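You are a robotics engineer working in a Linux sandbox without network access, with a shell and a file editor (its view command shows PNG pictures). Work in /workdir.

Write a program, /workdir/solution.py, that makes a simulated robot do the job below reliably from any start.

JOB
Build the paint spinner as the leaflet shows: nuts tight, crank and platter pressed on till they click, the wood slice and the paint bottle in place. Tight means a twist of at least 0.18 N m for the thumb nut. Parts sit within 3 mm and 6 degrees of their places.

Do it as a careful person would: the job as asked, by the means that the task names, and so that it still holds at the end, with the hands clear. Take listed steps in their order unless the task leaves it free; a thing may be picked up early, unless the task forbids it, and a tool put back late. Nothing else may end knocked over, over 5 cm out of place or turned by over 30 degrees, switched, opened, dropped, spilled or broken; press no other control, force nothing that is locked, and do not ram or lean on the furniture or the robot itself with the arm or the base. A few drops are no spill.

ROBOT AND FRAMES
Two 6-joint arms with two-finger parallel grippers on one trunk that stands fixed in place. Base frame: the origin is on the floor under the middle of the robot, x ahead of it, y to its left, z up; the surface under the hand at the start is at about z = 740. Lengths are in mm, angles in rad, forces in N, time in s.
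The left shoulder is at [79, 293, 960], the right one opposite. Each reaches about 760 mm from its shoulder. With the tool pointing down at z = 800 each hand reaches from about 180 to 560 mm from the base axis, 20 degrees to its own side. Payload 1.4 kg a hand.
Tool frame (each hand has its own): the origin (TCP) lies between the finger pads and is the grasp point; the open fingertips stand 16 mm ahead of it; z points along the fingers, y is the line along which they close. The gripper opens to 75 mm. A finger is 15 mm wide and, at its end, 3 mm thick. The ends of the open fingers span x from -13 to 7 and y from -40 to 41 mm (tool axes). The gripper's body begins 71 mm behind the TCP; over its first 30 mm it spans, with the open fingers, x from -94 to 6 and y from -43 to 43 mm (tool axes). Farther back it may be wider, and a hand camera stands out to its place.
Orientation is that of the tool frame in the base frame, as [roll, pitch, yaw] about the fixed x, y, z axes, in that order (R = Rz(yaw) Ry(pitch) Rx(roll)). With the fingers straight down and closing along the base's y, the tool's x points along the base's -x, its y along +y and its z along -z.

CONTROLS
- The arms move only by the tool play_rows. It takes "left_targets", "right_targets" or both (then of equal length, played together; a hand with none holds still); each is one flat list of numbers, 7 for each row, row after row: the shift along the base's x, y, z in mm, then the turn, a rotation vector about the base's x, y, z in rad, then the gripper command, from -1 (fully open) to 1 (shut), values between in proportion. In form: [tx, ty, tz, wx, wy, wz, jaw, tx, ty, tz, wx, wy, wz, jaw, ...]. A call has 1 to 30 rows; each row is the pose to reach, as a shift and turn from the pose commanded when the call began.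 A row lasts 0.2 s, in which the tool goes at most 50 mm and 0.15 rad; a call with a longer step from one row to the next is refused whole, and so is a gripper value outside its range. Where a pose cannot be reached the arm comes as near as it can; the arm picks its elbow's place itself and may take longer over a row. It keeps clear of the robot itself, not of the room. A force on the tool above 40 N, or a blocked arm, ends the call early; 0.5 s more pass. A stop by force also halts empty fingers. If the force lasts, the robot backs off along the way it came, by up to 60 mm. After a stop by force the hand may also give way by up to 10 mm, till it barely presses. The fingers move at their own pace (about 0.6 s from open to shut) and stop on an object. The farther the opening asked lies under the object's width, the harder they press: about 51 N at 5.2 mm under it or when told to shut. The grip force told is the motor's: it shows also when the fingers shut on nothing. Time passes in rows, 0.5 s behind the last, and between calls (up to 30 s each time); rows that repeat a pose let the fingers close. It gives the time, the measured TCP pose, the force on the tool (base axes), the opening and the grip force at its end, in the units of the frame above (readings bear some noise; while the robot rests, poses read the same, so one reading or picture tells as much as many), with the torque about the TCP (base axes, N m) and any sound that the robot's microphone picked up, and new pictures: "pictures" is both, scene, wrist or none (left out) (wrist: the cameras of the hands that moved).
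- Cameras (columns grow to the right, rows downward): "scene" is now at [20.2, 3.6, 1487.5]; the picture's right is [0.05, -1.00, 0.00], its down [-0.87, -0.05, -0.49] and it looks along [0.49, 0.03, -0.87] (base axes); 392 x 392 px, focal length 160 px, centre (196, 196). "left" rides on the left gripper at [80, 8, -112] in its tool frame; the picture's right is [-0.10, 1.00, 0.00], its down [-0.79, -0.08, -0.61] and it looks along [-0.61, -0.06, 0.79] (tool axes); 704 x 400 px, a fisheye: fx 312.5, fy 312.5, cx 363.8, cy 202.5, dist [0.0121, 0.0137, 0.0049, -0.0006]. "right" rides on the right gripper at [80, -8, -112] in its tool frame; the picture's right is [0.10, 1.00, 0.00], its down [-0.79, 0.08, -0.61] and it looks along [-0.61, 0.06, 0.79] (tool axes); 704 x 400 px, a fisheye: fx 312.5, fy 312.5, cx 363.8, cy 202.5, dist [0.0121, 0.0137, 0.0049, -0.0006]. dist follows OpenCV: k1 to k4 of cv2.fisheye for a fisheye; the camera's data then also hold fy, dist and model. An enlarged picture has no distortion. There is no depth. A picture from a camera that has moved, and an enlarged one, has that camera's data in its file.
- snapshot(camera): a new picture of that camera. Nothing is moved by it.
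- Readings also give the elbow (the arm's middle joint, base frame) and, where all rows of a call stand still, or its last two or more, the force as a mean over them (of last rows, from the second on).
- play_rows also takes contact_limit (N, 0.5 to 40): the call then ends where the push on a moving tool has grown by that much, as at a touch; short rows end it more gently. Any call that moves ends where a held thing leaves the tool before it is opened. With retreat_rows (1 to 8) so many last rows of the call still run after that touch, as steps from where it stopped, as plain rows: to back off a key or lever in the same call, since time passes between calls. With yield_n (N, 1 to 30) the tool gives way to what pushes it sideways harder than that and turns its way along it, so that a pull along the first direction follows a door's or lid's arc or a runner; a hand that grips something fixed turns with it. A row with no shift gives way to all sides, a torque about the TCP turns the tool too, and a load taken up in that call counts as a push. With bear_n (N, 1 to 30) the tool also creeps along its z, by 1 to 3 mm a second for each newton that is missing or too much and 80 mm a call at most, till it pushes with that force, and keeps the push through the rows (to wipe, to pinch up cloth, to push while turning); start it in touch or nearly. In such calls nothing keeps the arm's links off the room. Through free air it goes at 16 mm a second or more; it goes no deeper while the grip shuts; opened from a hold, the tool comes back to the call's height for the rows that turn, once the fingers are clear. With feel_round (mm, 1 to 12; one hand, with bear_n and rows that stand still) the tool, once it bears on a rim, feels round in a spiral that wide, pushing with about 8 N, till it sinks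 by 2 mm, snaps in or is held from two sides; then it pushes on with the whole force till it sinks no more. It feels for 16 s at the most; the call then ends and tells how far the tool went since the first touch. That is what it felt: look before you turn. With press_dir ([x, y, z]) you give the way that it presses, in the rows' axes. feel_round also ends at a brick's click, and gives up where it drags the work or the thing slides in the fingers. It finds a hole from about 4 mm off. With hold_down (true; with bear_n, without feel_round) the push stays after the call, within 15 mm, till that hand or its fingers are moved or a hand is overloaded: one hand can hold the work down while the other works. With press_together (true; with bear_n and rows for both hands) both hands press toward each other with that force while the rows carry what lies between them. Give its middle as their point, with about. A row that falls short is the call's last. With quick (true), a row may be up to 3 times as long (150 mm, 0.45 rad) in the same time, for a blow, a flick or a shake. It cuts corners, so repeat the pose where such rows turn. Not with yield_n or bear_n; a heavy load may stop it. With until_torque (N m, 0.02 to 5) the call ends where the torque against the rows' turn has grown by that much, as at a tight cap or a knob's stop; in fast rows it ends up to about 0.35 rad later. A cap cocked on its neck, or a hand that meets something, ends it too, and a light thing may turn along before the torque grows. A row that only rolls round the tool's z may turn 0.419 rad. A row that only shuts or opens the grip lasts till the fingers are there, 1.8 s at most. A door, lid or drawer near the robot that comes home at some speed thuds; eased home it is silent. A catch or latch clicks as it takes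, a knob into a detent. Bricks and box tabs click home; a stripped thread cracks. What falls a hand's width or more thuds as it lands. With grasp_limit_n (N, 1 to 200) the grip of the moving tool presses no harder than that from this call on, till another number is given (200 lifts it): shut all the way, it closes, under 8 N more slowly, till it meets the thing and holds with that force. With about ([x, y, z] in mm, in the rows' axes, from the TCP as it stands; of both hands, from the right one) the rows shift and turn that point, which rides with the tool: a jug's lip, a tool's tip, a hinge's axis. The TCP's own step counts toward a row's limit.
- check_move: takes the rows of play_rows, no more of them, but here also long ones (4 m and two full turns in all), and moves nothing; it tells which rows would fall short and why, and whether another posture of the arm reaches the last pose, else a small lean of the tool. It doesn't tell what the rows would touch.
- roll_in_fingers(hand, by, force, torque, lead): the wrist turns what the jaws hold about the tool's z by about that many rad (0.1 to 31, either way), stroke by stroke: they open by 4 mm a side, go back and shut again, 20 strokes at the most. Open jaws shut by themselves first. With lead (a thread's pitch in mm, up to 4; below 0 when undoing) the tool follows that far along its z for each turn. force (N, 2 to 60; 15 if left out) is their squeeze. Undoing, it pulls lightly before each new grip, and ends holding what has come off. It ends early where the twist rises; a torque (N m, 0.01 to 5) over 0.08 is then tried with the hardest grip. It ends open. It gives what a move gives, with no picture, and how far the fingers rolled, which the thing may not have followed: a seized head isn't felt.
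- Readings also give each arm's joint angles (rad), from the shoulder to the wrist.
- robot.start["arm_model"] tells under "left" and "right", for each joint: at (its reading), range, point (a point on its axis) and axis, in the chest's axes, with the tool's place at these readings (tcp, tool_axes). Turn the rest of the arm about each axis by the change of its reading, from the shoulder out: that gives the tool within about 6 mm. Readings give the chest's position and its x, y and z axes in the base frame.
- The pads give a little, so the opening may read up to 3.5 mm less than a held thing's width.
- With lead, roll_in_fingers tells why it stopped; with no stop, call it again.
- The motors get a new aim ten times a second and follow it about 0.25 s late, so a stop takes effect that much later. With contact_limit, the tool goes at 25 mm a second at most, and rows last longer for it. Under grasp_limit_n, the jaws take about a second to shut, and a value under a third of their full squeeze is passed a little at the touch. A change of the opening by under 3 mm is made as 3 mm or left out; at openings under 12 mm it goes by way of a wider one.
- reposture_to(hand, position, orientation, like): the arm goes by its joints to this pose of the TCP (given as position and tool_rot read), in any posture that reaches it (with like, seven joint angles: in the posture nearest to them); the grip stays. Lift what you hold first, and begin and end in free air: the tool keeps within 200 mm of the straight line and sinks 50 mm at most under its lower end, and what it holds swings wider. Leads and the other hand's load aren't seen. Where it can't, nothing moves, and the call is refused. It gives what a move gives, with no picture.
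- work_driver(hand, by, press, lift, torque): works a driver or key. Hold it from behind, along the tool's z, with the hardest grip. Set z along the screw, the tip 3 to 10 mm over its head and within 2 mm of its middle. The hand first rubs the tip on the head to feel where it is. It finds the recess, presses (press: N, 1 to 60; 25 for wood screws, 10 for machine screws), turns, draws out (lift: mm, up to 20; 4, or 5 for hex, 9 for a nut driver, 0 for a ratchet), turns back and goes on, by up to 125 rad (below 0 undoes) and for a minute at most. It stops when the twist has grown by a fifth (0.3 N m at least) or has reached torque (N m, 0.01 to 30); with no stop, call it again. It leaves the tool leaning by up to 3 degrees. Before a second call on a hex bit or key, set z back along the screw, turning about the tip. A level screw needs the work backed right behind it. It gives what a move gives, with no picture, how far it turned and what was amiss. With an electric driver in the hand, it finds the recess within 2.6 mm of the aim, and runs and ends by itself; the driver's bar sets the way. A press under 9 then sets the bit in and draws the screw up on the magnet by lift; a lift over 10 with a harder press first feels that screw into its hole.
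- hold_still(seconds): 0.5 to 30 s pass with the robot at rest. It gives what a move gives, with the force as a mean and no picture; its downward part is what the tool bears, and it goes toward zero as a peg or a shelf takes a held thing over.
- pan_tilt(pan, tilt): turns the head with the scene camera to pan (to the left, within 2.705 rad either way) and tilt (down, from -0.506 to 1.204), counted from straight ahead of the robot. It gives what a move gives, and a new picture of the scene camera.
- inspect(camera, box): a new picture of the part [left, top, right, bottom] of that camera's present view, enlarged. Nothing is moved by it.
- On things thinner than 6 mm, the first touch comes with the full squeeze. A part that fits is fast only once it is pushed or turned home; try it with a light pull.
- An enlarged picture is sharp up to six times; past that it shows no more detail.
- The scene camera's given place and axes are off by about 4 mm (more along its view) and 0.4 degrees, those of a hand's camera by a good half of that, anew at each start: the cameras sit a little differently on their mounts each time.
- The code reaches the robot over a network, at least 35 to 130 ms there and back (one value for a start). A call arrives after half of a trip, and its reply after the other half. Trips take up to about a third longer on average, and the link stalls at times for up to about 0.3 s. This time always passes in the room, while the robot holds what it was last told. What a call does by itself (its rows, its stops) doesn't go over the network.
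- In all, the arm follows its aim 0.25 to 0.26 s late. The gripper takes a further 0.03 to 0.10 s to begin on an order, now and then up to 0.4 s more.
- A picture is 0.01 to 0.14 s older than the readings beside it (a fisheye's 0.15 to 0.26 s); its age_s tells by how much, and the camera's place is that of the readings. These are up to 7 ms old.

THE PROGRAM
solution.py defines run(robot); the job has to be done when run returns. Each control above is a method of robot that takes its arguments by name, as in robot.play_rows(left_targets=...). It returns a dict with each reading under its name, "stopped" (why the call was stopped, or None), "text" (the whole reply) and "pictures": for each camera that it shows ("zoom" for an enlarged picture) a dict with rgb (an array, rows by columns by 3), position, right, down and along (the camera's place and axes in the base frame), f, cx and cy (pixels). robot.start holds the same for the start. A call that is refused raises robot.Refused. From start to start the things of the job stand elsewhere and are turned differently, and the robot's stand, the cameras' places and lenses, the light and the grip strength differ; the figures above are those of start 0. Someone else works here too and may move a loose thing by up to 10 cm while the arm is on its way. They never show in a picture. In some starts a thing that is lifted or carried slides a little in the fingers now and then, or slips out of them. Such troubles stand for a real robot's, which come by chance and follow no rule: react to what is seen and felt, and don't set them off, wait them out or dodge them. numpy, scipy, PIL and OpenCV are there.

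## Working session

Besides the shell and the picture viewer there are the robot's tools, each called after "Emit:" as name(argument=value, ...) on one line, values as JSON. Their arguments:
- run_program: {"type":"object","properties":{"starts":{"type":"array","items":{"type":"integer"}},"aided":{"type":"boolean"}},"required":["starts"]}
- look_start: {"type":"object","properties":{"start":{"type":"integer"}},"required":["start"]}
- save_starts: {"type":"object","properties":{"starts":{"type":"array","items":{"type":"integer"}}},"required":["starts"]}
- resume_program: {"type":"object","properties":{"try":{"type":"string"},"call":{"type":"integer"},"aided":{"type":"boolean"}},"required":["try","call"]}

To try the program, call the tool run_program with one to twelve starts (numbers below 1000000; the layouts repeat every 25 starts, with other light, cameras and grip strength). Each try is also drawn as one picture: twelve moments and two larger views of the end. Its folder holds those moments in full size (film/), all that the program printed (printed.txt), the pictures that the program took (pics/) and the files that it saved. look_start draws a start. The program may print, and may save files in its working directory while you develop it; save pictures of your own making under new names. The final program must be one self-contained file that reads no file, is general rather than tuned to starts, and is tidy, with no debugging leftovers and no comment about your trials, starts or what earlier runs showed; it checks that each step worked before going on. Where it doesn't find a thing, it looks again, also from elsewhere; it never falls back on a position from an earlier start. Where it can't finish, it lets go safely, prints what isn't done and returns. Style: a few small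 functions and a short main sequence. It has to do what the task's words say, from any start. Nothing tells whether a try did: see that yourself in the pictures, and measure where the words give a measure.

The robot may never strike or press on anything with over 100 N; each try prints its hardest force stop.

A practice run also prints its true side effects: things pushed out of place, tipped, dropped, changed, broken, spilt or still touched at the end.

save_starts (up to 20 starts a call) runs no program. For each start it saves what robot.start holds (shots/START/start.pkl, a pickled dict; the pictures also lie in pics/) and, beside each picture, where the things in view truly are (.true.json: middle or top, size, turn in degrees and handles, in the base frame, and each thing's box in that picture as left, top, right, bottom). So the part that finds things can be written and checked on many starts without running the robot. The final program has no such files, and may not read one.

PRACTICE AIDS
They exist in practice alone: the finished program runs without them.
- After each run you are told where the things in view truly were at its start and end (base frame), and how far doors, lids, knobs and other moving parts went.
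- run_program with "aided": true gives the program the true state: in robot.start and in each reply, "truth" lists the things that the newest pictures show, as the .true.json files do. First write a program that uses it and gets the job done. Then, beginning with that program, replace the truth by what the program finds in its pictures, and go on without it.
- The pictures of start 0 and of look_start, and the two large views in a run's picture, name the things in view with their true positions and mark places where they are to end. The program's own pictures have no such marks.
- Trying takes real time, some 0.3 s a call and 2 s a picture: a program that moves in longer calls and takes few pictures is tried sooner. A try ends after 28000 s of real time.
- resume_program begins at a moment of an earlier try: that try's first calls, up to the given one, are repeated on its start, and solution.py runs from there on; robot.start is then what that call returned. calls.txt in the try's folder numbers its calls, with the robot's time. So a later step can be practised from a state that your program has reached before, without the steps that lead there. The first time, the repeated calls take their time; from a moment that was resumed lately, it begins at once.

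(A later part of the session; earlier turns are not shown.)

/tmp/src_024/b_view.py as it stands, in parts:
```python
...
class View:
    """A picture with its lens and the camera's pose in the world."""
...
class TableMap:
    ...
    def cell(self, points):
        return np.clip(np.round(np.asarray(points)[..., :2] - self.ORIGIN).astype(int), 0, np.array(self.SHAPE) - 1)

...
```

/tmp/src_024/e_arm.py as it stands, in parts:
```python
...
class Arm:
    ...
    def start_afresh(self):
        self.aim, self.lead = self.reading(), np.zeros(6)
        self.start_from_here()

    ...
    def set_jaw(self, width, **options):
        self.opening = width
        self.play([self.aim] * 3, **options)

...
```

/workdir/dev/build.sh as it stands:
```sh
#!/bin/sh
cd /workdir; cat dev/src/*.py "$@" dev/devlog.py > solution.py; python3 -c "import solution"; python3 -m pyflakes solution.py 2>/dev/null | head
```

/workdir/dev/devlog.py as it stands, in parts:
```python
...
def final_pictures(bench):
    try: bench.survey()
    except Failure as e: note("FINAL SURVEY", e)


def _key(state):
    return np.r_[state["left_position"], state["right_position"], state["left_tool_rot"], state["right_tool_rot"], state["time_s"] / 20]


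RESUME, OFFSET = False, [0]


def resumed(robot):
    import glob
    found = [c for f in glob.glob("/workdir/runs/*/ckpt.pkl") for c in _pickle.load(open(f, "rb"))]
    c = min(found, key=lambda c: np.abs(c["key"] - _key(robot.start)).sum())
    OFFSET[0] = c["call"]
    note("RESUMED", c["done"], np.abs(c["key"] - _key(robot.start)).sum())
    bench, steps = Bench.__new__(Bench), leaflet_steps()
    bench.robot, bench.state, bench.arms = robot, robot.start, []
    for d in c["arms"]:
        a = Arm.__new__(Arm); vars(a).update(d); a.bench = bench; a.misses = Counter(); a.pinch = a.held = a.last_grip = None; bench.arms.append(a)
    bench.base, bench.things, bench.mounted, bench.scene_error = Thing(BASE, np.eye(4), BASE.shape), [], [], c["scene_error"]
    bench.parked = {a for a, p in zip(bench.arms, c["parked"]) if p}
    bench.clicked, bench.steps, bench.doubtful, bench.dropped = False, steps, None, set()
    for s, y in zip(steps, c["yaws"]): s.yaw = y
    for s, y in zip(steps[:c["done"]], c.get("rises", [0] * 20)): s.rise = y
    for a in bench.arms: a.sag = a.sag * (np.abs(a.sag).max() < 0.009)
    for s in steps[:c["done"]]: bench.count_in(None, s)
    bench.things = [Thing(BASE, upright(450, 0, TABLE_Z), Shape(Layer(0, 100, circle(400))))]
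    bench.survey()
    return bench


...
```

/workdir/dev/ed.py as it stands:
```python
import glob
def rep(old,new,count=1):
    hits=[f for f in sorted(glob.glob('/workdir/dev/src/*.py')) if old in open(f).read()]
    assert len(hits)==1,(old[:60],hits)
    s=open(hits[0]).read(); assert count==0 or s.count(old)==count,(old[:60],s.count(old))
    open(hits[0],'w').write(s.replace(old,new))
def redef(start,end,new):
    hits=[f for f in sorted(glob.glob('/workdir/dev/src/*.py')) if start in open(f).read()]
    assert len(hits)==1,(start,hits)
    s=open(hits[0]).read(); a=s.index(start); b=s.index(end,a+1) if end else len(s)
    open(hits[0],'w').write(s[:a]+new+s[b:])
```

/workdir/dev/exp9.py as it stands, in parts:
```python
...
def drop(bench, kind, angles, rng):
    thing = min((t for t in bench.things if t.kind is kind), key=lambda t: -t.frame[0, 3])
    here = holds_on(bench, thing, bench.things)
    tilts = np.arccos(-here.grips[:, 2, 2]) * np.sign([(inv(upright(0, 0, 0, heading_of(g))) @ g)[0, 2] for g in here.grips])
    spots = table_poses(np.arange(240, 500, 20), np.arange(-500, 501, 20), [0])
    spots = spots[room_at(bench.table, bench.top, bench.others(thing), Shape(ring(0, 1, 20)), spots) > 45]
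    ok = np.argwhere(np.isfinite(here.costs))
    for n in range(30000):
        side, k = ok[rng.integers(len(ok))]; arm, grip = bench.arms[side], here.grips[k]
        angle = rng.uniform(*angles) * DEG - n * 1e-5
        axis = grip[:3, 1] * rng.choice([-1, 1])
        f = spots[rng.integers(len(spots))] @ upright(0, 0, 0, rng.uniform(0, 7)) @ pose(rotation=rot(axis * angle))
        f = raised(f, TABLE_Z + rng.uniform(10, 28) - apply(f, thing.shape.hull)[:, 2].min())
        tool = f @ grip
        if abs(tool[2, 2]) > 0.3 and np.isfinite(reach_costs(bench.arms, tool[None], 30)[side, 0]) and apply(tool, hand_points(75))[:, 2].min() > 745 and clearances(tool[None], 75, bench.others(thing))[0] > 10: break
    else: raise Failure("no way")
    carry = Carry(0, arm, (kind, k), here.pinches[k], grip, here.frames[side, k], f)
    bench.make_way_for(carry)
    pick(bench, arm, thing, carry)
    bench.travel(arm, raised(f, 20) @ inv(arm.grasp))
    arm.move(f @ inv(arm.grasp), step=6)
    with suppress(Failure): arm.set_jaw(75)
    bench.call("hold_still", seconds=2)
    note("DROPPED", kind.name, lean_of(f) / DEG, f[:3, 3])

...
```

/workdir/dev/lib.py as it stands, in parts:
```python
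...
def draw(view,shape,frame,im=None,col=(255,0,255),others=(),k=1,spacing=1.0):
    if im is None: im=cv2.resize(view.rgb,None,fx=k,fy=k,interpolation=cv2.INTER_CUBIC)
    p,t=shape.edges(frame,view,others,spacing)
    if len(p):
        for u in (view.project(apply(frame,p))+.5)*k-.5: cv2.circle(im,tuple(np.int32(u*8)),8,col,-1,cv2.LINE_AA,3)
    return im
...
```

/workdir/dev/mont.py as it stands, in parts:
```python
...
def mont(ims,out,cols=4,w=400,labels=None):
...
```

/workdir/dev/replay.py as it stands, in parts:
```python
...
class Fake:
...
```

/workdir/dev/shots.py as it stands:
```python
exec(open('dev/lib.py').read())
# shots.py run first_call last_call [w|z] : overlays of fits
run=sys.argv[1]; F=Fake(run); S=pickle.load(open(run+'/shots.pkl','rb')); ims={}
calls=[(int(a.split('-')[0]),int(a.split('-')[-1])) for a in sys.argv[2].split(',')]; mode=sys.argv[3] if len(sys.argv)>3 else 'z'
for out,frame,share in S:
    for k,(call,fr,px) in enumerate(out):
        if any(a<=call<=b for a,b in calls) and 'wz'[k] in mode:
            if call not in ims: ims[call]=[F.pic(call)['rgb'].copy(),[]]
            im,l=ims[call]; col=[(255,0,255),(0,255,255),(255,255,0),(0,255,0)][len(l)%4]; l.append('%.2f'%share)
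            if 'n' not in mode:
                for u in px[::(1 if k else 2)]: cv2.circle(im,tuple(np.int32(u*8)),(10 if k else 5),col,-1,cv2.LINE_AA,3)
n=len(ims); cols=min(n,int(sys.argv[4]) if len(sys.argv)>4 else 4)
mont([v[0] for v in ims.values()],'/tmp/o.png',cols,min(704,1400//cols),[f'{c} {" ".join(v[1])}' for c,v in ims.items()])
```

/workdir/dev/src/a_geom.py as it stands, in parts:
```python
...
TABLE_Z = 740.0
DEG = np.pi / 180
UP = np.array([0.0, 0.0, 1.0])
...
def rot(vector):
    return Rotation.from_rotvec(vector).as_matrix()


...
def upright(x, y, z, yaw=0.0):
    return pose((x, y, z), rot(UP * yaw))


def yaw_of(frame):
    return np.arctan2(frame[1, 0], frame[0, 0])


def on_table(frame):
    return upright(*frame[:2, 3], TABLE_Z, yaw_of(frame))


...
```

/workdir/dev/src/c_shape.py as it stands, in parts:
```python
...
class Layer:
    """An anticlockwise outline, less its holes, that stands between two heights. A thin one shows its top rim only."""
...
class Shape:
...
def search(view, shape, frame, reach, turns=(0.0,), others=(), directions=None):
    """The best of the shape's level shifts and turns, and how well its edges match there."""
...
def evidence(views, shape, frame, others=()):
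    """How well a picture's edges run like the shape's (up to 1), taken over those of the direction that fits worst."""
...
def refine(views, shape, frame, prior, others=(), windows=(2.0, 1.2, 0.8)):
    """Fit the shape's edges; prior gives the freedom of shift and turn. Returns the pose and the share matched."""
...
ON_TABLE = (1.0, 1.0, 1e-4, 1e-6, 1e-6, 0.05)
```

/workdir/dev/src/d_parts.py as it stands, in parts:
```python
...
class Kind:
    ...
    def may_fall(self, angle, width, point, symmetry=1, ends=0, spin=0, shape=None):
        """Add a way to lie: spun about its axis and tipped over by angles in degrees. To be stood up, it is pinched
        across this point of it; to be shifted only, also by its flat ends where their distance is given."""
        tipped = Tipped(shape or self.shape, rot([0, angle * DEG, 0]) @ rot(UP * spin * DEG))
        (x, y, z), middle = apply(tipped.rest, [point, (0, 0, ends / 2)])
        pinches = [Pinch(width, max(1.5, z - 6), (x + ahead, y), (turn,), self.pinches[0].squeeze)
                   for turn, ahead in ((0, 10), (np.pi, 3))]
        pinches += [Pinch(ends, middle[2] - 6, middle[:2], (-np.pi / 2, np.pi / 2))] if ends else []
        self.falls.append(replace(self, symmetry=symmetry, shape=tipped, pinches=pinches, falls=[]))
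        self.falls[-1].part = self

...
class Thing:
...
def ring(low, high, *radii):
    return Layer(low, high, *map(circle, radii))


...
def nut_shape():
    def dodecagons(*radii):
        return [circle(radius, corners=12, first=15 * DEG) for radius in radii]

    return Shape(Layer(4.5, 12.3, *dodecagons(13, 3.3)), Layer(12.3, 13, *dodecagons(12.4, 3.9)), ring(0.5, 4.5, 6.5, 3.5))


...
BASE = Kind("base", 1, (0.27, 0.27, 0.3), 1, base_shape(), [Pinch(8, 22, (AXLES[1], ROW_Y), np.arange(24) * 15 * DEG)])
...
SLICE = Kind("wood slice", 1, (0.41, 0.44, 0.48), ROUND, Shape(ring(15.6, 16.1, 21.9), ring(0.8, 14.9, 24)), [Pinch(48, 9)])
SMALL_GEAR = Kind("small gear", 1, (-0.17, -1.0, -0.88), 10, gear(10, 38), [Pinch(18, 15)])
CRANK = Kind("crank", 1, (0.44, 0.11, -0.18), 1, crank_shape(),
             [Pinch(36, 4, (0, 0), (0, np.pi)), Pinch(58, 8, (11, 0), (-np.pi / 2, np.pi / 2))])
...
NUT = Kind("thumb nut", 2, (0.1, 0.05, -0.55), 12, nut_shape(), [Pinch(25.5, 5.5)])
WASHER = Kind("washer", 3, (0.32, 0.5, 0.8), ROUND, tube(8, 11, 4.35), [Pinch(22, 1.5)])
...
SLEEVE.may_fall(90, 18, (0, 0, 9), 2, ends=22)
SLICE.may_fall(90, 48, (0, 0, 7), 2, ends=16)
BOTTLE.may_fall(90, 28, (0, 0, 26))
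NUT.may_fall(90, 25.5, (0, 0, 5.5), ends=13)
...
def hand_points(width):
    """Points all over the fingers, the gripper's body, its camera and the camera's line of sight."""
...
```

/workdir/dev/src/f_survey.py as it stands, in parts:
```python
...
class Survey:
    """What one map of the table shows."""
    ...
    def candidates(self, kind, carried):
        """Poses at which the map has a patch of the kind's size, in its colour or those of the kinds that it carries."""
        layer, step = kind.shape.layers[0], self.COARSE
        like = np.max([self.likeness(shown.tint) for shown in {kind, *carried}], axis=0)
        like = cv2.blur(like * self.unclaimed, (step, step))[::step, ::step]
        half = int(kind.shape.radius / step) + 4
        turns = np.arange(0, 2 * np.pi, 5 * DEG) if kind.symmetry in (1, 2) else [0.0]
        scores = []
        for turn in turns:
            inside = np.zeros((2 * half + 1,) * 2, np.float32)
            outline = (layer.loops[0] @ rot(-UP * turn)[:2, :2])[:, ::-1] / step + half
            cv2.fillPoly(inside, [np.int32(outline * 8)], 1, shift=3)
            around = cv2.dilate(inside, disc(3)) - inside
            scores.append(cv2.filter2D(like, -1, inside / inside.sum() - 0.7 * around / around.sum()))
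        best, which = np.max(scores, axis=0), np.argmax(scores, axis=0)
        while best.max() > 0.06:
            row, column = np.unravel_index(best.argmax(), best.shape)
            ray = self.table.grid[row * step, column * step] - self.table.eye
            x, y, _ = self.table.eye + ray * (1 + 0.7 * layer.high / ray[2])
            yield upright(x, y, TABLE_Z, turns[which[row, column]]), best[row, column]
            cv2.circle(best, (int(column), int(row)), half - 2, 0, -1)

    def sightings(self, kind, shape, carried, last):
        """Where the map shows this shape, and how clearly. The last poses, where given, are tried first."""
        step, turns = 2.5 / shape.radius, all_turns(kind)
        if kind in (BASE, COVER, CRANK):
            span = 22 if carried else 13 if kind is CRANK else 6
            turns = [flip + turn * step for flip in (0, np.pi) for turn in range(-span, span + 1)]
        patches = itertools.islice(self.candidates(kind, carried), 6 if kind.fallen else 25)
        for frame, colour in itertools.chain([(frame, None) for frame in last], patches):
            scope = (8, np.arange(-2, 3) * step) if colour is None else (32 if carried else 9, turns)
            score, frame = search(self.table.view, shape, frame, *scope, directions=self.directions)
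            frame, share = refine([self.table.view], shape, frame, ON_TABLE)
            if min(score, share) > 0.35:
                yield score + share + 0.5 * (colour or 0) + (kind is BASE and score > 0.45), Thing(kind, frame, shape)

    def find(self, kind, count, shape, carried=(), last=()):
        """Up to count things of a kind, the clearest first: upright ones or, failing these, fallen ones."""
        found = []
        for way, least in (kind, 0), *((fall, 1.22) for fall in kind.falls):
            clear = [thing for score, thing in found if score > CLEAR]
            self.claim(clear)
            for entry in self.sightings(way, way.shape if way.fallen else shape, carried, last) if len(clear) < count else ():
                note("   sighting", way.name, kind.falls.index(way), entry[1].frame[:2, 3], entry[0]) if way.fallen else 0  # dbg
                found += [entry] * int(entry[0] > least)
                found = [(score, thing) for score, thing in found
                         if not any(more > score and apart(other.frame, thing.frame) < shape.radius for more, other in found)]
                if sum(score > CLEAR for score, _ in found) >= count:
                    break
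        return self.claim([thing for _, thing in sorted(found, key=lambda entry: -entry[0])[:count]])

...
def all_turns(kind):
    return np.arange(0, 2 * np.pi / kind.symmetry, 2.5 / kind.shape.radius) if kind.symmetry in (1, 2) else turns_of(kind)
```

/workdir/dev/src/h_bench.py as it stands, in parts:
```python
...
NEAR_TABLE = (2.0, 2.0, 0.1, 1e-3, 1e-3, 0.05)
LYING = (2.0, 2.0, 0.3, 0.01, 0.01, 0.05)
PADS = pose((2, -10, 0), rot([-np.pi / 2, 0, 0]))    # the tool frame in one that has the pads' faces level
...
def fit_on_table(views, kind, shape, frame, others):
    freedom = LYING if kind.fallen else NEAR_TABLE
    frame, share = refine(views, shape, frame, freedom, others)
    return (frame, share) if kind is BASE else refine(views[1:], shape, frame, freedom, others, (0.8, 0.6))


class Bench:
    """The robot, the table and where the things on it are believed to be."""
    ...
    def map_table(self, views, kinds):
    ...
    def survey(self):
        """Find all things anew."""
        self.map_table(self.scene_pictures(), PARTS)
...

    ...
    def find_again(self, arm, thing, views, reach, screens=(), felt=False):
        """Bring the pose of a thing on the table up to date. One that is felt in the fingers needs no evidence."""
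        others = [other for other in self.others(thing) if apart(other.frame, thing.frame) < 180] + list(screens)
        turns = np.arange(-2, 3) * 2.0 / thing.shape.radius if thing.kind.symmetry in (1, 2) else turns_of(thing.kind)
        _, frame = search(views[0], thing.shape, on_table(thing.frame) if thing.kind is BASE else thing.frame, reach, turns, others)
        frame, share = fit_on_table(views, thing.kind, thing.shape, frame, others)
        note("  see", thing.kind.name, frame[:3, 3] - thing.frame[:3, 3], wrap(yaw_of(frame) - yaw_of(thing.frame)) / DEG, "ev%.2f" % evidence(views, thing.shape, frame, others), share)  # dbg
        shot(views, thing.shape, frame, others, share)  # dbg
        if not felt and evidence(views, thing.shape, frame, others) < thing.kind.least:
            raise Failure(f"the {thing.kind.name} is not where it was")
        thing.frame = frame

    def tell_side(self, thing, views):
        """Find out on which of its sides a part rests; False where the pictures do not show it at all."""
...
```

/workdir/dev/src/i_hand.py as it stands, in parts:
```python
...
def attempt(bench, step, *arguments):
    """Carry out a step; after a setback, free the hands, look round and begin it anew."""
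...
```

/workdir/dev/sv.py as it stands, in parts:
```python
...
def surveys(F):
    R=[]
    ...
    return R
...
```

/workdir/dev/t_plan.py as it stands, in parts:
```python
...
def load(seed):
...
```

```bash
cd /workdir; cat > /tmp/a.py <<'E'
exec(open('dev/sv.py').read())
def note(*a): print(*a)
ims=[]
for run,call,xy in (('runs/026_start0',132,(364,225)),('runs/025_start6',371,(592,477))):
    F=Fake(run); R=surveys(F); r=[r for r in R if r[-1]==call][0]
    B=Bench(F); B.map_table([View(F.pic(i)) for i in r],())
    S=Survey(B.table); k=SMALL_GEAR.falls[0]
    for f,c in itertools.islice(S.candidates(k,()),4):
        sc,fr=search(B.table.view,k.shape,f,9,all_turns(k),directions=S.directions); fr,sh=refine([B.table.view],k.shape,fr,ON_TABLE)
        print(f[:2,3],c,fr[:2,3],yaw_of(fr)/DEG,sc,sh)
    sc,fr=search(B.table.view,k.shape,upright(*xy,TABLE_Z),9,all_turns(k),directions=S.directions); fr,sh=refine([B.table.view],k.shape,fr,ON_TABLE); print('true',fr[:2,3],yaw_of(fr)/DEG,sc,sh)
    im=draw(B.table.view,k.shape,fr,k=5); i,j=B.table.cell(xy)*5
    ims+=[cv2.resize(B.table.rgb,None,fx=5,fy=5,interpolation=cv2.INTER_CUBIC)[i-250:i+250,j-250:j+250].clip(0,255).astype(np.uint8),im[i-250:i+250,j-250:j+250].clip(0,255).astype(np.uint8)]
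mont(ims,'/tmp/o.png',4,350,list('abcd'))
E
python3 /tmp/a.py
```

```text
[362.96 227.25] 0.5842694 [368.07 229.04] -140.38927425793912 0.35011639402274924 0.7126481796999823
[336.96 212.8 ] 0.29935393 [333.16 218.07] 171.44355316765416 0.3522917256731575 0.568579937366359
[388.96 241.69] 0.29800686 [380.97 246.75] -172.7976946986541 0.20668167876596802 0.5996495369560199
[773.16 157.92] 0.2543941 [775.02 158.68] 123.43557330838773 0.23503513597270428 0.5327899195764287
true [367.99 229.1 ] -141.6846604181435 0.356280227789016 0.7089975577820884
[568.04 464.12] 0.5858633 [575.66 472.87] -65.47460736479658 0.27813370449741665 0.6321808777073367
[576.71 493.  ] 0.48970068 [583.73 489.01] -71.57111645646656 0.20260341754586186 0.617678909889491
[596.93 469.89] 0.40617415 [588.06 479.06] -62.22529346939374 0.3771112129548153 0.7269903485514522
[807.81  48.14] 0.24188429 [808.94  44.21] 107.62429712730521 0.14993819601127983 0.37249663707044917
true [588.11 479.11] -63.0067149419509 0.3785080326454881 0.716045908744046
```

View /tmp/o.png

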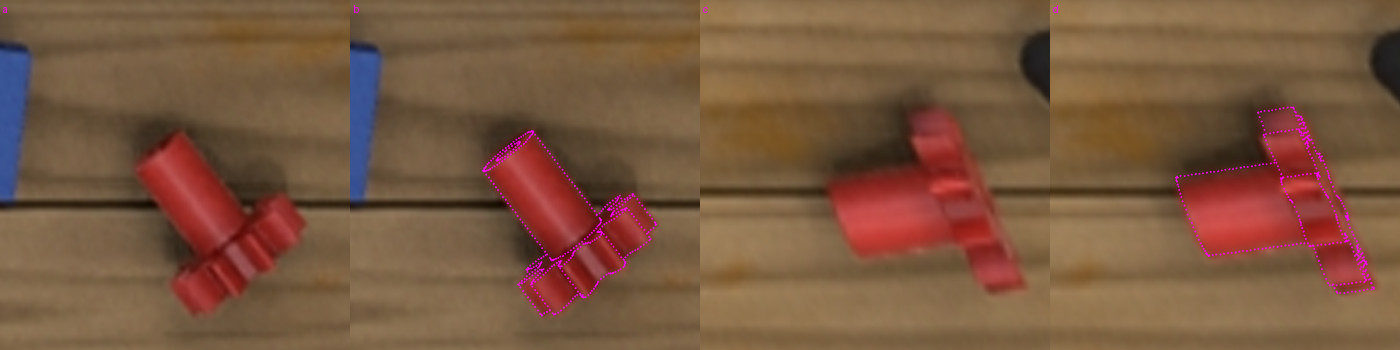

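```bash
cd /workdir; cat > /tmp/e.py <<'E'
exec(open('dev/ed.py').read())
rep("        layer, step = kind.shape.layers[0], self.COARSE\n","        layers, step = kind.shape.layers[:None if kind.fallen else 1], self.COARSE\n")
rep("""            outline = (layer.loops[0] @ rot(-UP * turn)[:2, :2])[:, ::-1] / step + half
            cv2.fillPoly(inside, [np.int32(outline * 8)], 1, shift=3)
""","""            for layer in layers:
                outline = (layer.loops[0] @ rot(-UP * turn)[:2, :2])[:, ::-1] / step + half
                cv2.fillPoly(inside, [np.int32(outline * 8)], 1, shift=3)
""")
rep("(1 + 0.7 * layer.high / ray[2])","(1 + 0.7 * layers[0].high / ray[2])")
rep("            if min(score, share) > 0.35:","            if kind.fallen or min(score, share) > 0.35:")
rep("(fall, 1.22)","(fall, 1.2)")
E
python3 /tmp/e.py; python3 /tmp/a.py | grep -v true | sed -n '1,2p;5,6p'
python3 - <<'E'
s=open('/workdir/dev/exp9.py').read()
s=s[:s.index("TEST = ")]+"TEST = [(SMALL_GEAR, (85, 100)), (NUT, (90, 96)), (CRANK, (120, 130)), (WASHER, (88, 92)), (SLICE, (88, 92))]\n"
s=s.replace("rng.uniform(10, 28) - apply","rng.uniform(2, 4) - apply").replace("> 745 and","> 743 and").replace("with suppress(Failure): arm.set_jaw(75)","with suppress(Failure): arm.set_jaw(carry.pinch.opening)").replace("hand_points(75)","hand_points(here.pinches[k].opening)")
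open('/workdir/dev/exp9.py','w').write(s)
E
dev/build.sh dev/exp9.py
```

```text
[362.96 224.36] 0.6093785 [368.08 229.09] -140.4433563481949 0.3505874446920958 0.7017378887604112
[388.96 238.8 ] 0.2440769 [380.97 246.84] -172.29445211274972 0.21440356960505277 0.6042446397207536
[576.71 469.89] 0.5932733 [581.86 475.88] -64.59204444340578 0.3438115027527138 0.6632438230601733
[579.6  498.78] 0.25155443 [584.5  489.55] -71.76565112016372 0.19902659238207424 0.6122185344483936
```

Emit:
run_program(starts=[0], aided=true)

```text
start 0: the program ran to its end; ended at 560 s after 373 calls; force stops 0; side effects: none; picture: runs/027_start0/film.png
truly, at the start (base frame, mm): spinner base middle [520.0, 37.0, 770.0], turned 61.0 degrees; thick washer middle [249.0, 21.0, 744.0], turned 109.0 degrees; large gear middle [464.0, 450.0, 759.0], turned -47.0 degrees; thick washer middle [631.0, 250.0, 744.0], turned -103.0 degrees; medium gear middle [490.0, 245.0, 750.0], turned -15.0 degrees; thick washer middle [662.0, 420.0, 744.0], turned 92.0 degrees; small gear middle [319.0, 221.0, 759.0], turned -11.0 degrees; spacer sleeve middle [245.0, 187.0, 751.0], turned 36.0 degrees; spacer sleeve middle [390.0, 352.0, 751.0], turned -115.0 degrees; gear cover middle [327.0, 42.0, 746.0], turned -97.0 degrees; splash guard middle [458.0, -355.0, 757.0], turned -13.0 degrees; bare wood slice middle [469.0, -168.0, 748.0], turned -17.0 degrees; paint dropper bottle middle [379.0, -237.0, 779.0], turned 15.0 degrees; thumb nut middle [310.0, -211.0, 746.0], turned -124.0 degrees; thumb nut middle [278.0, -296.0, 746.0], turned 29.0 degrees; crank middle [555.0, -209.0, 759.0], turned 112.0 degrees
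truly, at the end (base frame, mm): spinner base middle [520.0, 37.0, 770.0], turned 61.0 degrees; large gear middle [464.0, 450.0, 759.0], turned -47.0 degrees; thick washer middle [631.0, 250.0, 744.0], turned -103.0 degrees; medium gear middle [490.0, 245.0, 750.0], turned -15.0 degrees; small gear middle [326.0, 430.0, 759.0], turned 77.0 degrees; gear cover middle [327.0, 42.0, 746.0], turned -97.0 degrees; splash guard middle [458.0, -355.0, 757.0], turned -13.0 degrees; bare wood slice middle [302.0, -177.0, 764.0], turned 20.0 degrees; paint dropper bottle middle [379.0, -237.0, 779.0], turned 15.0 degrees; thumb nut middle [361.0, -485.0, 746.0], turned 127.0 degrees; thumb nut middle [278.0, -296.0, 746.0], turned 29.0 degrees; crank middle [555.0, -209.0, 759.0], turned 112.0 degrees; platter middle [481.0, -486.0, 750.0], turned 45.0 degrees
small gear 0 [111] -> [0]
thumb nut the thumb nut is not where it was
thumb nut 1 [90, 0] -> [0]
crank 0 [0] -> [0]
washer 0 [0, 90] -> [0, 0, 0]
wood slice 0 [90] -> [90]
The paint spinner is built.
real time 500, cpu 204, rss 398
```

```bash
cd /workdir; for s in 0; do grep -E "DROP|TRUTH|RESULT|SIDE|SETBACK|CARRY|Error" runs/027_start$s/notes.txt | cut -c1-150 | head -75; echo; done
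```

```text
  35 DROPPED small gear 94.58 [300.  360.  764.6]
  49 TRUTH small gear [([301.0, 374.0, 755.0], 111)]
  53  SIDE small gear [299.  374.3] 1 [ 40.3 127. ]
  53 CARRY small gear left 32.00 False [299.  374.3] [320. 440.] 9.38
  94  SIDE small gear [324.2 432.6] 0 [139.4  45.7]
  94 RESULT small gear 0 [([301.0, 374.0, 755.0], 111)] -> [([326.0, 430.0, 759.0], 0)]
 115 DROPPED thumb nut 91.89 [ 340.  -400.   755.4]
 129 TRUTH thumb nut [([341.0, -404.0, 752.0], 90), ([278.0, -296.0, 746.0], 0)]
 133  SIDE thumb nut [ 276.7 -293.4] 0 [144.9  61.4  95.9]
 137  SIDE thumb nut [ 340. -401.] 1 [ 47.8 108.8  59.1]
 137 CARRY thumb nut right 32.00 False [ 340. -401.] [ 360. -480.] 5.28
 141 SETBACK the thumb nut is not where it was
 155 TRUTH thumb nut [([341.0, -404.0, 752.0], 90), ([278.0, -296.0, 746.0], 0)]
 159  SIDE thumb nut [ 276.7 -293.4] 0 [142.9  61.7  99.6]
 163  SIDE thumb nut [ 340.1 -401.1] 1 [ 48.  108.   56.5]
 163 CARRY thumb nut right 32.00 False [ 340.1 -401.1] [ 360. -480.] 5.98
 205  SIDE thumb nut [ 276.7 -293.3] 0 [148.6  63.1  97. ]
 209  SIDE thumb nut [ 360.  -481.7] 0 [144.9  58.   94.1]
 209 RESULT thumb nut 1 [([341.0, -404.0, 752.0], 90), ([278.0, -296.0, 746.0], 0)] -> [([361.0, -485.0, 746.0], 0)]
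 209 DROP FAILED no way
 223 TRUTH crank [([555.0, -209.0, 759.0], 0)]
 223 RESULT crank 0 [([555.0, -209.0, 759.0], 0)] -> [([555.0, -209.0, 759.0], 0)]
 241 DROPPED washer 90.37 [320.  300.  754.7]
 255 TRUTH washer [([631.0, 250.0, 744.0], 0), ([326.0, 304.0, 750.0], 90)]
 260  SIDE washer [628.8 252.5] 0 [151.2  76.6]
 267  SIDE washer [247.4  24. ] 0 [147.  63.]
 273  SIDE washer [324.2 306.9] 1 [ 47.7 138.1]
 273 CARRY washer left 32.00 False [324.2 306.9] [320. 280.] 5.94
 318  SIDE washer [315.  284.2] 0 [151.4  53.2]
 322  SIDE washer [628.8 252.6] 0 [150.4  77.2]
 328  SIDE washer [247.4  23.7] 0 [146.8  67.8]
 328 RESULT washer 0 [([631.0, 250.0, 744.0], 0), ([326.0, 304.0, 750.0], 90)] -> [([249.0, 21.0, 744.0], 0), ([631.0, 250.0, 744.0], 0), ([317.0, 282
 347 DROPPED wood slice 88.82 [ 300.  -180.   767.8]
 362 TRUTH wood slice [([302.0, -177.0, 764.0], 90)]
 362 RESULT wood slice 0 [([302.0, -177.0, 764.0], 90)] -> [([302.0, -177.0, 764.0], 90)]
```

```bash
cd /workdir; grep -E "^ *(13[7-9]|14[01]|16[3-9]|17[0-9]) " runs/027_start0/notes.txt | cut -c1-150; python3 dev/shots.py runs/027_start0 137-141,164-178 z 5
python3 - <<'E'
s=open('/workdir/dev/devlog.py').read()
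s=s.replace("""    bench.survey()
    return bench""","""    if np.abs(c["key"] - _key(robot.start)).sum() > 5:
        bench.parked = set()
        for a in bench.arms: a.start_afresh(); a.opening = 75
    bench.survey()
    return bench""").replace("""for f in glob.glob("/workdir/runs/*/ckpt.pkl")""","""for f in glob.glob(CKPT[0])""").replace("RESUME, OFFSET = False, [0]","RESUME, OFFSET = False, [0]\nCKPT = globals().get('CKPT', ['/workdir/runs/*/ckpt.pkl'])").replace("""    c = min(found, key""","""    found = [c for c in found if len(CKPT) < 2 or c["done"] == CKPT[1]]
    c = min(found, key""")
open('/workdir/dev/devlog.py','w').write(s)
E
grep CHECKPOINT runs/024_start197/notes.txt runs/023_start163/notes.txt | awk '$2>500 && $2<760'
```

```text
 137  SIDE thumb nut [ 340. -401.] 1 [ 47.8 108.8  59.1]
 137 CARRY thumb nut right 32.00 False [ 340. -401.] [ 360. -480.] 5.28
 140   fix 140 ((298), 307) [-0.4  7.  -2.3] [0.  0.3 3.9]
 141   see thumb nut [-2.9  2.2  0.6] -1.27 ev0.05 0.57
 141 SETBACK the thumb nut is not where it was
 163  SIDE thumb nut [ 340.1 -401.1] 1 [ 48.  108.   56.5]
 163 CARRY thumb nut right 32.00 False [ 340.1 -401.1] [ 360. -480.] 5.98
 166   fix 166 ((302), 305) [-0.3  7.2 -2.2] [-0.   0.3  3.8]
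 167   see thumb nut [0.1 0.4 0.3] -0.14 ev0.25 0.69
 168   settle [ 1.9 -2.6  2.4] [-0.6 -0.7 -0.2] [0. 0. 0. 0. 0. 0.]
 169   settle [-1.   1.2 -0.7] [ 0.2  0.2 -0.1] [-0.4 -1.9 -0.2 -1.   0.4 -0.2]
 172   fix 172 ((352), 356) [ 0.   7.2 -2.2] [0.  0.3 3.8]
 173   see thumb nut [ 0.3 -0.2 -0.5] 0.16 ev0.20 0.75
 174   settle [-0.9  2.3  0.3] [0.  0.1 0.2] [-0.4 -1.9 -0.2 -1.   0.4 -0.2]
 175   settle [ 0.3 -0.7  0.7] [-0.1 -0.2 -0.1] [ 0.3 -2.8  1.4 -1.4  0.1 -0.3]
 176  width 22.90 51.00 [-0.2, -1.0, -0.3]
 178   fix 178 ((323), 329) [-1.   7.  -2.4] [-0.1  0.3  3.5]
 179   see thumb nut [-1.   1.1  0.2] 0.18 ev0.24 0.76
 179  picked [ 1.5  0.3 -1.4] [-0.1  0.3 -0.5]
runs/024_start197/notes.txt: 540 CHECKPOINT 8 resume call 540
runs/024_start197/notes.txt: 602 CHECKPOINT 9 resume call 602
runs/024_start197/notes.txt: 668 CHECKPOINT 10 resume call 668
runs/023_start163/notes.txt: 542 CHECKPOINT 10 resume call 542
runs/023_start163/notes.txt: 586 CHECKPOINT 11 resume call 586
runs/023_start163/notes.txt: 713 CHECKPOINT 11 resume call 713
```

View /tmp/o.png

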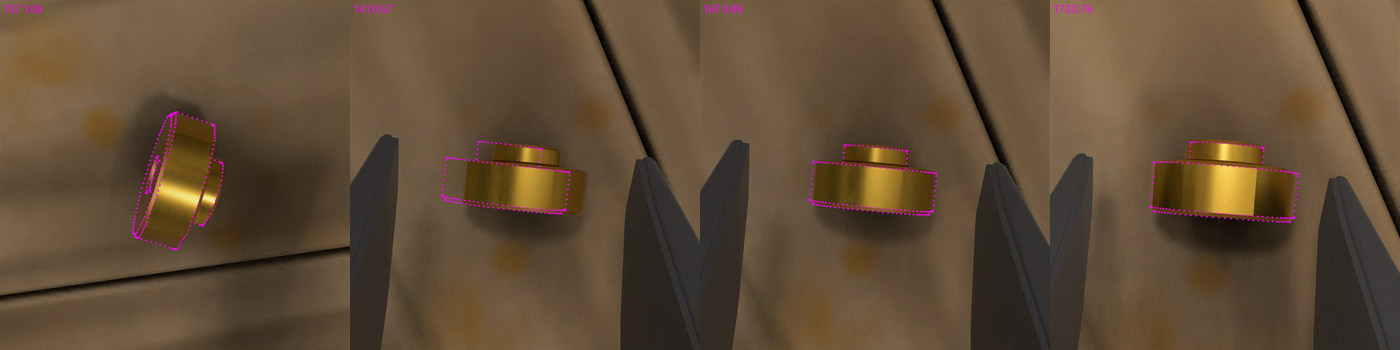

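```bash
cd /workdir; cat > /tmp/e.py <<'E'
exec(open('dev/ed.py').read())
rep("SLICE.may_fall(90, 48, (0, 0, 7), 2, ends=16)\n","")
rep("pinches=pinches, falls=[]))","pinches=pinches, least=0.1, falls=[]))")
rep("""        _, frame = search(views[0], thing.shape, on_table(thing.frame) if thing.kind is BASE else thing.frame, reach, turns, others)
""","""        frame = on_table(thing.frame) if thing.kind is BASE else thing.frame
        _, frame = search(views[0], thing.shape, frame, 1 if thing.kind.fallen else reach, turns, others)
""")
E
python3 /tmp/e.py
cat > dev/exp10.py <<'E'

CKPT = ["/workdir/runs/024_start197/ckpt.pkl", 9]
def build(bench):
    bench.dropped = {NUT}
    attempt(bench, stand_up)
E
dev/build.sh dev/exp10.py
```

```text
(no output)
```

Emit:
resume_program(try="024_start197", call=618)

```text
start 197: the program ran to its end; ended at 1316 s after 221 calls; force stops 0; side effects: none; picture: runs/028_start197/film.png
truly, at the start (base frame, mm): spinner base middle [559.0, -213.0, 770.0], turned -12.0 degrees; thick washer middle [341.0, 7.0, 744.0], turned -39.0 degrees; large gear middle [475.0, -31.0, 759.0], turned 59.0 degrees; thick washer middle [631.0, 256.0, 744.0], turned -160.0 degrees; medium gear middle [558.0, 129.0, 750.0], turned -68.0 degrees; thick washer middle [377.0, 269.0, 744.0], turned -133.0 degrees; small gear middle [659.0, 31.0, 759.0], turned -78.0 degrees; spacer sleeve middle [446.0, 81.0, 751.0], turned 108.0 degrees; spacer sleeve middle [594.0, 11.0, 751.0], turned 103.0 degrees; gear cover middle [375.0, -160.0, 746.0], turned -90.0 degrees; splash guard middle [654.0, -537.0, 757.0], turned 144.0 degrees; bare wood slice middle [428.0, -608.0, 748.0], turned -136.0 degrees; paint dropper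 bottle middle [536.0, -402.0, 779.0], turned -123.0 degrees; thumb nut middle [315.0, -391.0, 746.0], turned 103.0 degrees; thumb nut middle [483.0, -480.0, 746.0], turned -41.0 degrees; crank middle [314.0, -243.0, 759.0], turned 71.0 degrees
truly, at the end (base frame, mm): spinner base middle [418.0, -195.0, 770.0], turned -52.0 degrees; large gear middle [385.0, -144.0, 785.0], turned -6.0 degrees; thick washer middle [452.0, -229.0, 762.0], turned 127.0 degrees; medium gear middle [426.0, -196.0, 776.0], turned 179.0 degrees; small gear middle [452.0, -229.0, 785.0], turned -87.0 degrees; spacer sleeve middle [497.0, -288.0, 769.0], turned 24.0 degrees; gear cover middle [422.0, -191.0, 786.0], turned -52.0 degrees; splash guard middle [654.0, -537.0, 757.0], turned 144.0 degrees; bare wood slice middle [428.0, -608.0, 748.0], turned -136.0 degrees; paint dropper bottle middle [536.0, -402.0, 779.0], turned -123.0 degrees; thumb nut middle [315.0, -391.0, 746.0], turned 103.0 degrees; thumb nut middle [444.0, 193.0, 752.0], turned -30.0 degrees; crank middle [314.0, -243.0, 759.0], turned 71.0 degrees; platter middle [400.0, -481.0, 750.0], turned 23.0 degrees
The paint spinner is built.
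real time 389, cpu 191, rss 544
```

```bash
cd /workdir; grep -E "RESUM|SIDE|SETBACK|CARRY|Error|picked|width|grasp" runs/028*/notes.txt | cut -c1-150 | head -75; sed -i 's/024_start197\/ckpt.pkl", 9/023_start163\/ckpt.pkl", 11/; s/{NUT}/{CRANK}/' dev/exp10.py; dev/build.sh dev/exp10.py
```

```text
   0 RESUMED 9 399.88
  17  SIDE thumb nut [ 313.3 -386.2] 0 [143.5  46.   89. ]
  21  SIDE thumb nut [ 501.3 -431.4] 2 [107.5  60.3 133.3]
  21 CARRY thumb nut right 32.00 False [ 501.3 -431.4] [560.  40.] 34.72
  35  width 22.90 57.90 [-3.0, -0.1, 3.7]
  38  picked [-0.9  1.5  5.6] [ 2.9 -0.8 -6.6]
  43   grasp [ 1.6 -0.1 -2.5] [-0.2  0.   0.4] 0.83 22.90
  65  SIDE thumb nut [ 313.4 -386. ] 0 [138.4  52.9  86.8]
  71  SIDE thumb nut [560.8  45.3] 1 [51.2 96.6 54.1]
  71 CARRY thumb nut left 53.00 False [560.8  45.3] [480. 160.] 6.61
  82  width 23.10 58.60 [0.0, -0.3, 0.0]
  85  picked [-4.9  0.4 -0.2] [3.  2.6 1.9]
  90   grasp [-1.2 -0.3  1.3] [ 0.4 -0.9 -1.8] 0.67 23.10
 113  SIDE thumb nut [ 313.4 -385.9] 0 [144.8  61.3  89.1]
 118  SIDE thumb nut [474.9 146.5] 2 [106.5  56.  129.7]
 118 CARRY thumb nut left 32.00 False [474.9 146.5] [480. 160.] 33.66
 132  width 22.90 57.60 [-3.4, 1.1, 3.3]
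 135  picked [-1.3  1.3  4.8] [ 4.1  0.1 -6.6]
 140   grasp [ 1.4 -0.  -2.1] [-0.4  0.1  0.3] 0.79 22.90
 162  SIDE thumb nut [ 313.4 -386.2] 0 [145.1  51.9  89.8]
 168  SIDE thumb nut [486.3 163.1] 1 [57.2 94.7 51.5]
 168 CARRY thumb nut left 0.00 False [486.3 163.1] [440. 200.] 44.17
 180  width 22.90 58.50 [-1.7, 0.7, 0.4]
 183  picked [ 2.5  0.4 -2.2] [ 0.5  0.6 -0. ]
 187   grasp [-0.7 -0.3  0.9] [ 0.5 -0.2  0.2] 0.54 22.90
 209  SIDE thumb nut [ 313.4 -385.9] 0 [145.9  56.9  89.7]
```

Emit:
resume_program(try="023_start163", call=729)

```text
start 163: the program ran to its end; ended at 1491 s after 112 calls; force stops 0; side effects: none; picture: runs/029_start163/film.png
truly, at the start (base frame, mm): spinner base middle [456.0, 78.0, 770.0], turned -94.0 degrees; thick washer middle [303.0, 358.0, 744.0], turned 40.0 degrees; large gear middle [526.0, 305.0, 759.0], turned 108.0 degrees; thick washer middle [275.0, 461.0, 744.0], turned -73.0 degrees; medium gear middle [641.0, 396.0, 750.0], turned -4.0 degrees; thick washer middle [319.0, 299.0, 744.0], turned 174.0 degrees; small gear middle [462.0, 410.0, 759.0], turned 92.0 degrees; spacer sleeve middle [360.0, 366.0, 751.0], turned 15.0 degrees; spacer sleeve middle [483.0, 499.0, 751.0], turned -12.0 degrees; gear cover middle [301.0, 121.0, 746.0], turned -108.0 degrees; splash guard middle [492.0, -172.0, 757.0], turned -100.0 degrees; bare wood slice middle [288.0, -174.0, 748.0], turned -144.0 degrees; paint dropper bottle middle [496.0, -286.0, 779.0], turned -112.0 degrees; thumb nut middle [609.0, -141.0, 746.0], turned 59.0 degrees; thumb nut middle [352.0, -149.0, 746.0], turned 90.0 degrees; crank middle [329.0, -320.0, 759.0], turned -39.0 degrees
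truly, at the end (base frame, mm): spinner base middle [419.0, 83.0, 770.0], turned -105.0 degrees; thick washer middle [422.0, 75.0, 762.0], turned 6.0 degrees; large gear middle [440.0, 140.0, 785.0], turned 75.0 degrees; thick washer middle [412.0, 35.0, 762.0], turned 153.0 degrees; thick washer middle [440.0, 139.0, 762.0], turned 145.0 degrees; small gear middle [411.0, 35.0, 785.0], turned -32.0 degrees; spacer sleeve middle [456.0, 199.0, 769.0], turned 96.0 degrees; spacer sleeve middle [391.0, -36.0, 769.0], turned -68.0 degrees; gear cover middle [424.0, 82.0, 786.0], turned -106.0 degrees; splash guard middle [492.0, -172.0, 757.0], turned -100.0 degrees; bare wood slice middle [288.0, -174.0, 748.0], turned -144.0 degrees; paint dropper bottle middle [496.0, -286.0, 779.0], turned -112.0 degrees; thumb nut middle [392.0, -36.0, 794.0], turned 61.0 degrees; thumb nut middle [457.0, 199.0, 794.0], turned -151.0 degrees; crank middle [361.0, -365.0, 759.0], turned -94.0 degrees; platter middle [599.0, 176.0, 750.0], turned -33.0 degrees
The paint spinner is built.
real time 331, cpu 204, rss 573
```

```bash
cd /workdir; grep -E "RESUM|SIDE|SETBACK|CARRY|Error|picked|width|grasp" runs/029*/notes.txt | cut -c1-150 | head -75
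```

```text
   0 RESUMED 11 333.63
  17  SIDE crank [ 278.1 -264.4] 1 [ 62.6 130.   39.1  36.1]
  17 CARRY crank right 30.00 False [ 278.1 -264.4] [ 360. -320.] 31.18
  29  width 34.90 59.00 [1.4, 0.7, -0.1]
  32  picked [ 3.3 -1.2 -5. ] [-0.2  2.3 -0.3]
  36   grasp [-0.1 -0.2  0.1] [ 0.7 -0.1  0.2] 0.63 34.90
  57  SIDE crank [ 357.8 -314.4] 1 [ 56.4 132.3  42.4  51.6]
  57 CARRY crank right 61.00 False [ 357.8 -314.4] [ 360. -320.] 24.54
  71  width 33.60 58.90 [0.7, 0.0, -0.3]
  74  picked [-2.   3.7  1.8] [10.6 -0.   1.7]
  79   grasp [ 0.  -0.3  0.1] [ 0.8  0.3 -0.7] 0.63 33.60
 100  SIDE crank [ 363.5 -346.6] 0 [131.3  51.   35.   38.4]
```

```bash
cd /workdir; grep -E "^ *(2[1-9]|[345][0-9]|7[1-9]|[89][0-9]) " runs/028_start197/notes.txt | grep -v fix | cut -c1-120; python3 dev/shots.py runs/028_start197 38,43,71,76,80,85,90,118,168,183 z 5
```

```text
  21  SIDE thumb nut [ 501.3 -431.4] 2 [107.5  60.3 133.3]
  21 CARRY thumb nut right 32.00 False [ 501.3 -431.4] [560.  40.] 34.72
  25   see thumb nut [ 0.  -0.  -2.2] -0.14 ev0.83 0.56
  26   settle [-0.3  0.6 -1.6] [ 0.1  0.  -0. ] [ 2.3 -5.7 -2.9 -0.1  0.8 -1.1]
  30   see thumb nut [ 0.  -0.  -1.1] 0.11 ev0.81 0.64
  31   settle [-1.9  0.2 -6.5] [-0.2  0.2  0.4] [ 2.3 -5.7 -2.9 -0.1  0.8 -1.1]
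  32   settle [-1.5 -0.1 -6.2] [-0.6  0.4  0.4] [ 2.3 -3.5 -2.2 -2.3 -0.6  0.1]
  33   settle [-1.9  0.1 -6.2] [-0.6  0.5  0.4] [ 2.7 -1.6 -1.9 -4.2 -3.3  0.9]
  34   settle [-1.8 -0.  -6.1] [-0.5  0.6  0.4] [ 3.   0.2 -1.2 -6.2 -6.1  1.5]
  35  width 22.90 57.90 [-3.0, -0.1, 3.7]
  38   see thumb nut [0.5 1.5 0.3] 6.77 ev0.79 0.63
  38  picked [-0.9  1.5  5.6] [ 2.9 -0.8 -6.6]
  43   grasp [ 1.6 -0.1 -2.5] [-0.2  0.   0.4] 0.83 22.90
  44   settle [-0.1 -0.3  2. ] [0.1 0.1 0.3] [ 3.2  2.5 -1.7 -7.  -8.   2.4]
  71  SIDE thumb nut [560.8  45.3] 1 [51.2 96.6 54.1]
  71 CARRY thumb nut left 53.00 False [560.8  45.3] [480. 160.] 6.61
  75   see thumb nut [-0.5  0.2  0.3] 1.01 ev0.51 0.56
  76   settle [ 1.8 -0.3  1.2] [ 0.2 -0.3  0.2] [ 0.2 -0.2  0.2 -1.9 -0.5 -0.3]
  80   see thumb nut [-1.  -1.8 -0.1] -4.14 ev0.69 0.58
  81   settle [ 1.9 -0.8  1.1] [-0.1 -0.1  0.1] [ 0.2 -0.2  0.2 -1.9 -0.5 -0.3]
  82  width 23.10 58.60 [0.0, -0.3, 0.0]
  85   see thumb nut [-1.2  0.6  0.5] -3.50 ev0.69 0.62
  85  picked [-4.9  0.4 -0.2] [3.  2.6 1.9]
  90   grasp [-1.2 -0.3  1.3] [ 0.4 -0.9 -1.8] 0.67 23.10
  91   settle [3.7 0.4 3.2] [ 0.3 -0.4 -0.2] [ 0.2 -0.2  0.2 -1.9 -0.5 -0.3]
  92   settle [ 0.9 -0.4  1.8] [ 0.2 -0.3  0.1] [ 1.  -0.4 -1.4 -1.6  1.4 -2.1]
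```

View /tmp/o.png

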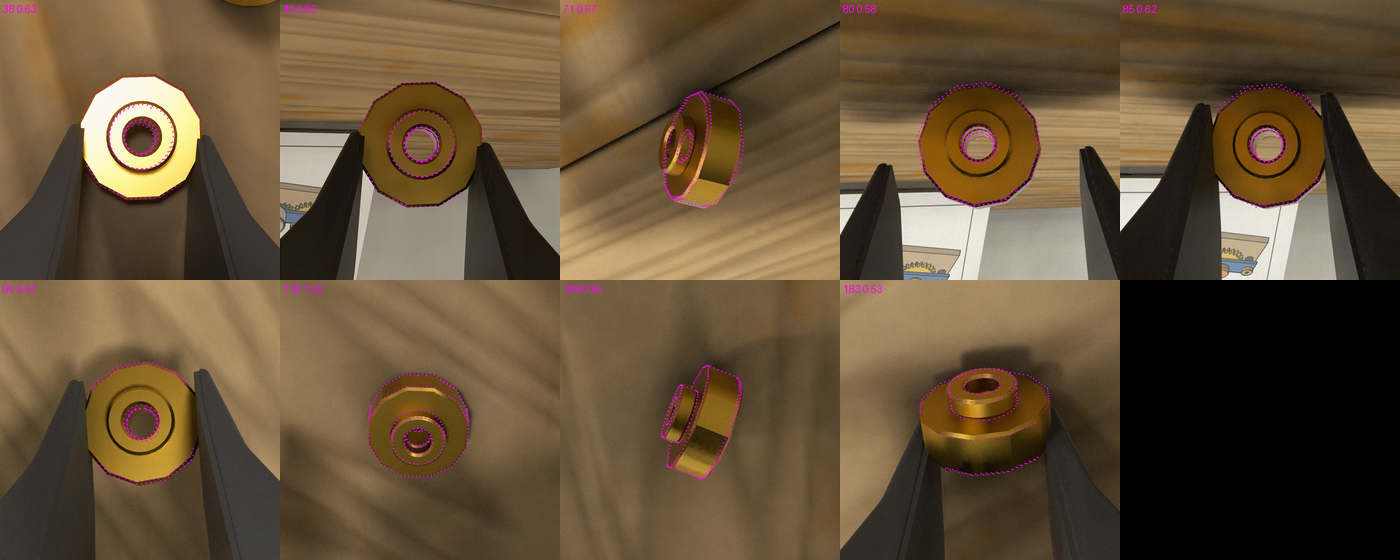

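```bash
cd /workdir; cat > /tmp/e.py <<'E'
exec(open('dev/ed.py').read())
rep("""    return Shape(Layer(4.5, 12.3, *dodecagons(13, 3.3)), Layer(12.3, 13, *dodecagons(12.4, 3.9)), ring(0.5, 4.5, 6.5, 3.5))""",
"""    return Shape(Layer(4.5, 12.3, *dodecagons(13, 3.3)), Layer(12.3, 13, *dodecagons(12.4, 3.9)),
                 Layer(3.8, 3.9, *dodecagons(12.4, 3.9)), ring(0.6, 3.8, 6.5, 3.4))""")
rep("LYING = (2.0, 2.0, 0.3,","LYING = (2.0, 2.0, 0.1,")
E
python3 /tmp/e.py; cat > /tmp/a.py <<'E'
exec(open('dev/sv.py').read())
def note(*a): print(*a)
ims=[]
for run,call in (('runs/028_start197',71),('runs/028_start197',168),('runs/027_start0',137),('runs/028_start197',25),('runs/028_start197',118)):
    F=Fake(run); S=pickle.load(open(run+'/shots.pkl','rb'))
    out,frame,_=[s for s in S if s[0][1][0]==call][0]
    views=[]
    for c,fr,_ in out:
        v=View(F.pic(c)); v.frame=fr; views.append(v)
    B=Bench.__new__(Bench); th=Thing(NUT,frame,NUT.shape); B.things=[th]
    k=NUT.falls[0]
    if call in (71,168,137):
      for turns in np.array_split(all_turns(k),4):
        for v in views:
            sc,f=search(v,k.shape,on_table(frame),10,turns); f,sh=fit_on_table(views,k,k.shape,f,()); print('   ',round(yaw_of(f)/DEG),f[:3,3],'%.2f %.2f %.2f'%(sc,sh,evidence(views[1:],k.shape,f)),end='')
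        print()
    B.tell_side(th,views); print(th.frame[2,3])
    ims.append(draw(views[1],th.shape,th.frame))
mont(ims,'/tmp/o.png',5,280,list('abcde'))
E
python3 /tmp/a.py
```

```text
    -151 [560.2   45.56 739.86] 0.41 0.64 0.39    -150 [560.34  45.45 739.89] 0.39 0.65 0.40
    30 [557.55  44.04 739.95] 0.43 0.63 0.41    30 [557.55  44.04 739.95] 0.39 0.63 0.41
    30 [557.49  44.1  740.05] 0.34 0.63 0.41    30 [557.49  44.1  740.05] 0.27 0.63 0.41
    -154 [559.5   45.43 740.08] 0.36 0.53 0.27    -151 [560.09  45.53 739.95] 0.33 0.63 0.38
 SIDE thumb nut [557.55  44.04] 1 [ 51.84 104.16  50.82]
739.9512538181858
    -30 [486.43 162.47 740.03] 0.40 0.72 0.37    -30 [486.43 162.45 740.  ] 0.43 0.72 0.37
    150 [489.29 160.86 739.97] 0.35 0.66 0.29    150 [489.29 160.86 739.97] 0.32 0.66 0.29
    156 [490.68 160.77 739.98] 0.27 0.52 0.18    156 [491.34 160.85 739.98] 0.22 0.45 0.03
    -30 [486.43 162.49 740.  ] 0.37 0.72 0.37    -30 [486.42 162.47 740.01] 0.33 0.73 0.37
 SIDE thumb nut [486.43 162.47] 1 [ 57.43 108.81  51.83]
740.0275701120318
    -119 [ 340.29 -401.2   740.  ] 0.35 0.75 0.34    -119 [ 340.25 -401.18  740.  ] 0.41 0.75 0.35
    -24 [ 348.58 -403.51  739.93] 0.27 0.38 0.12    61 [ 338.75 -404.11  739.95] 0.22 0.60 0.23
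    65 [ 338.87 -403.76  739.98] 0.20 0.44 0.21    154 [ 350.13 -397.19  739.97] 0.17 0.46 0.16
    -120 [ 341.54 -401.69  740.  ] 0.27 0.59 0.08    -119 [ 340.26 -401.19  739.99] 0.23 0.75 0.35
 SIDE thumb nut [ 340.29 -401.2 ] 1 [ 45.92 109.4   58.18]
740.0011375576759
 SIDE thumb nut [ 501.33 -431.52] 2 [140.98  46.1  154.25]
740.0295388665352
 SIDE thumb nut [475.05 146.65] 2 [106.26  64.7  121.96]
740.2399309014347
```

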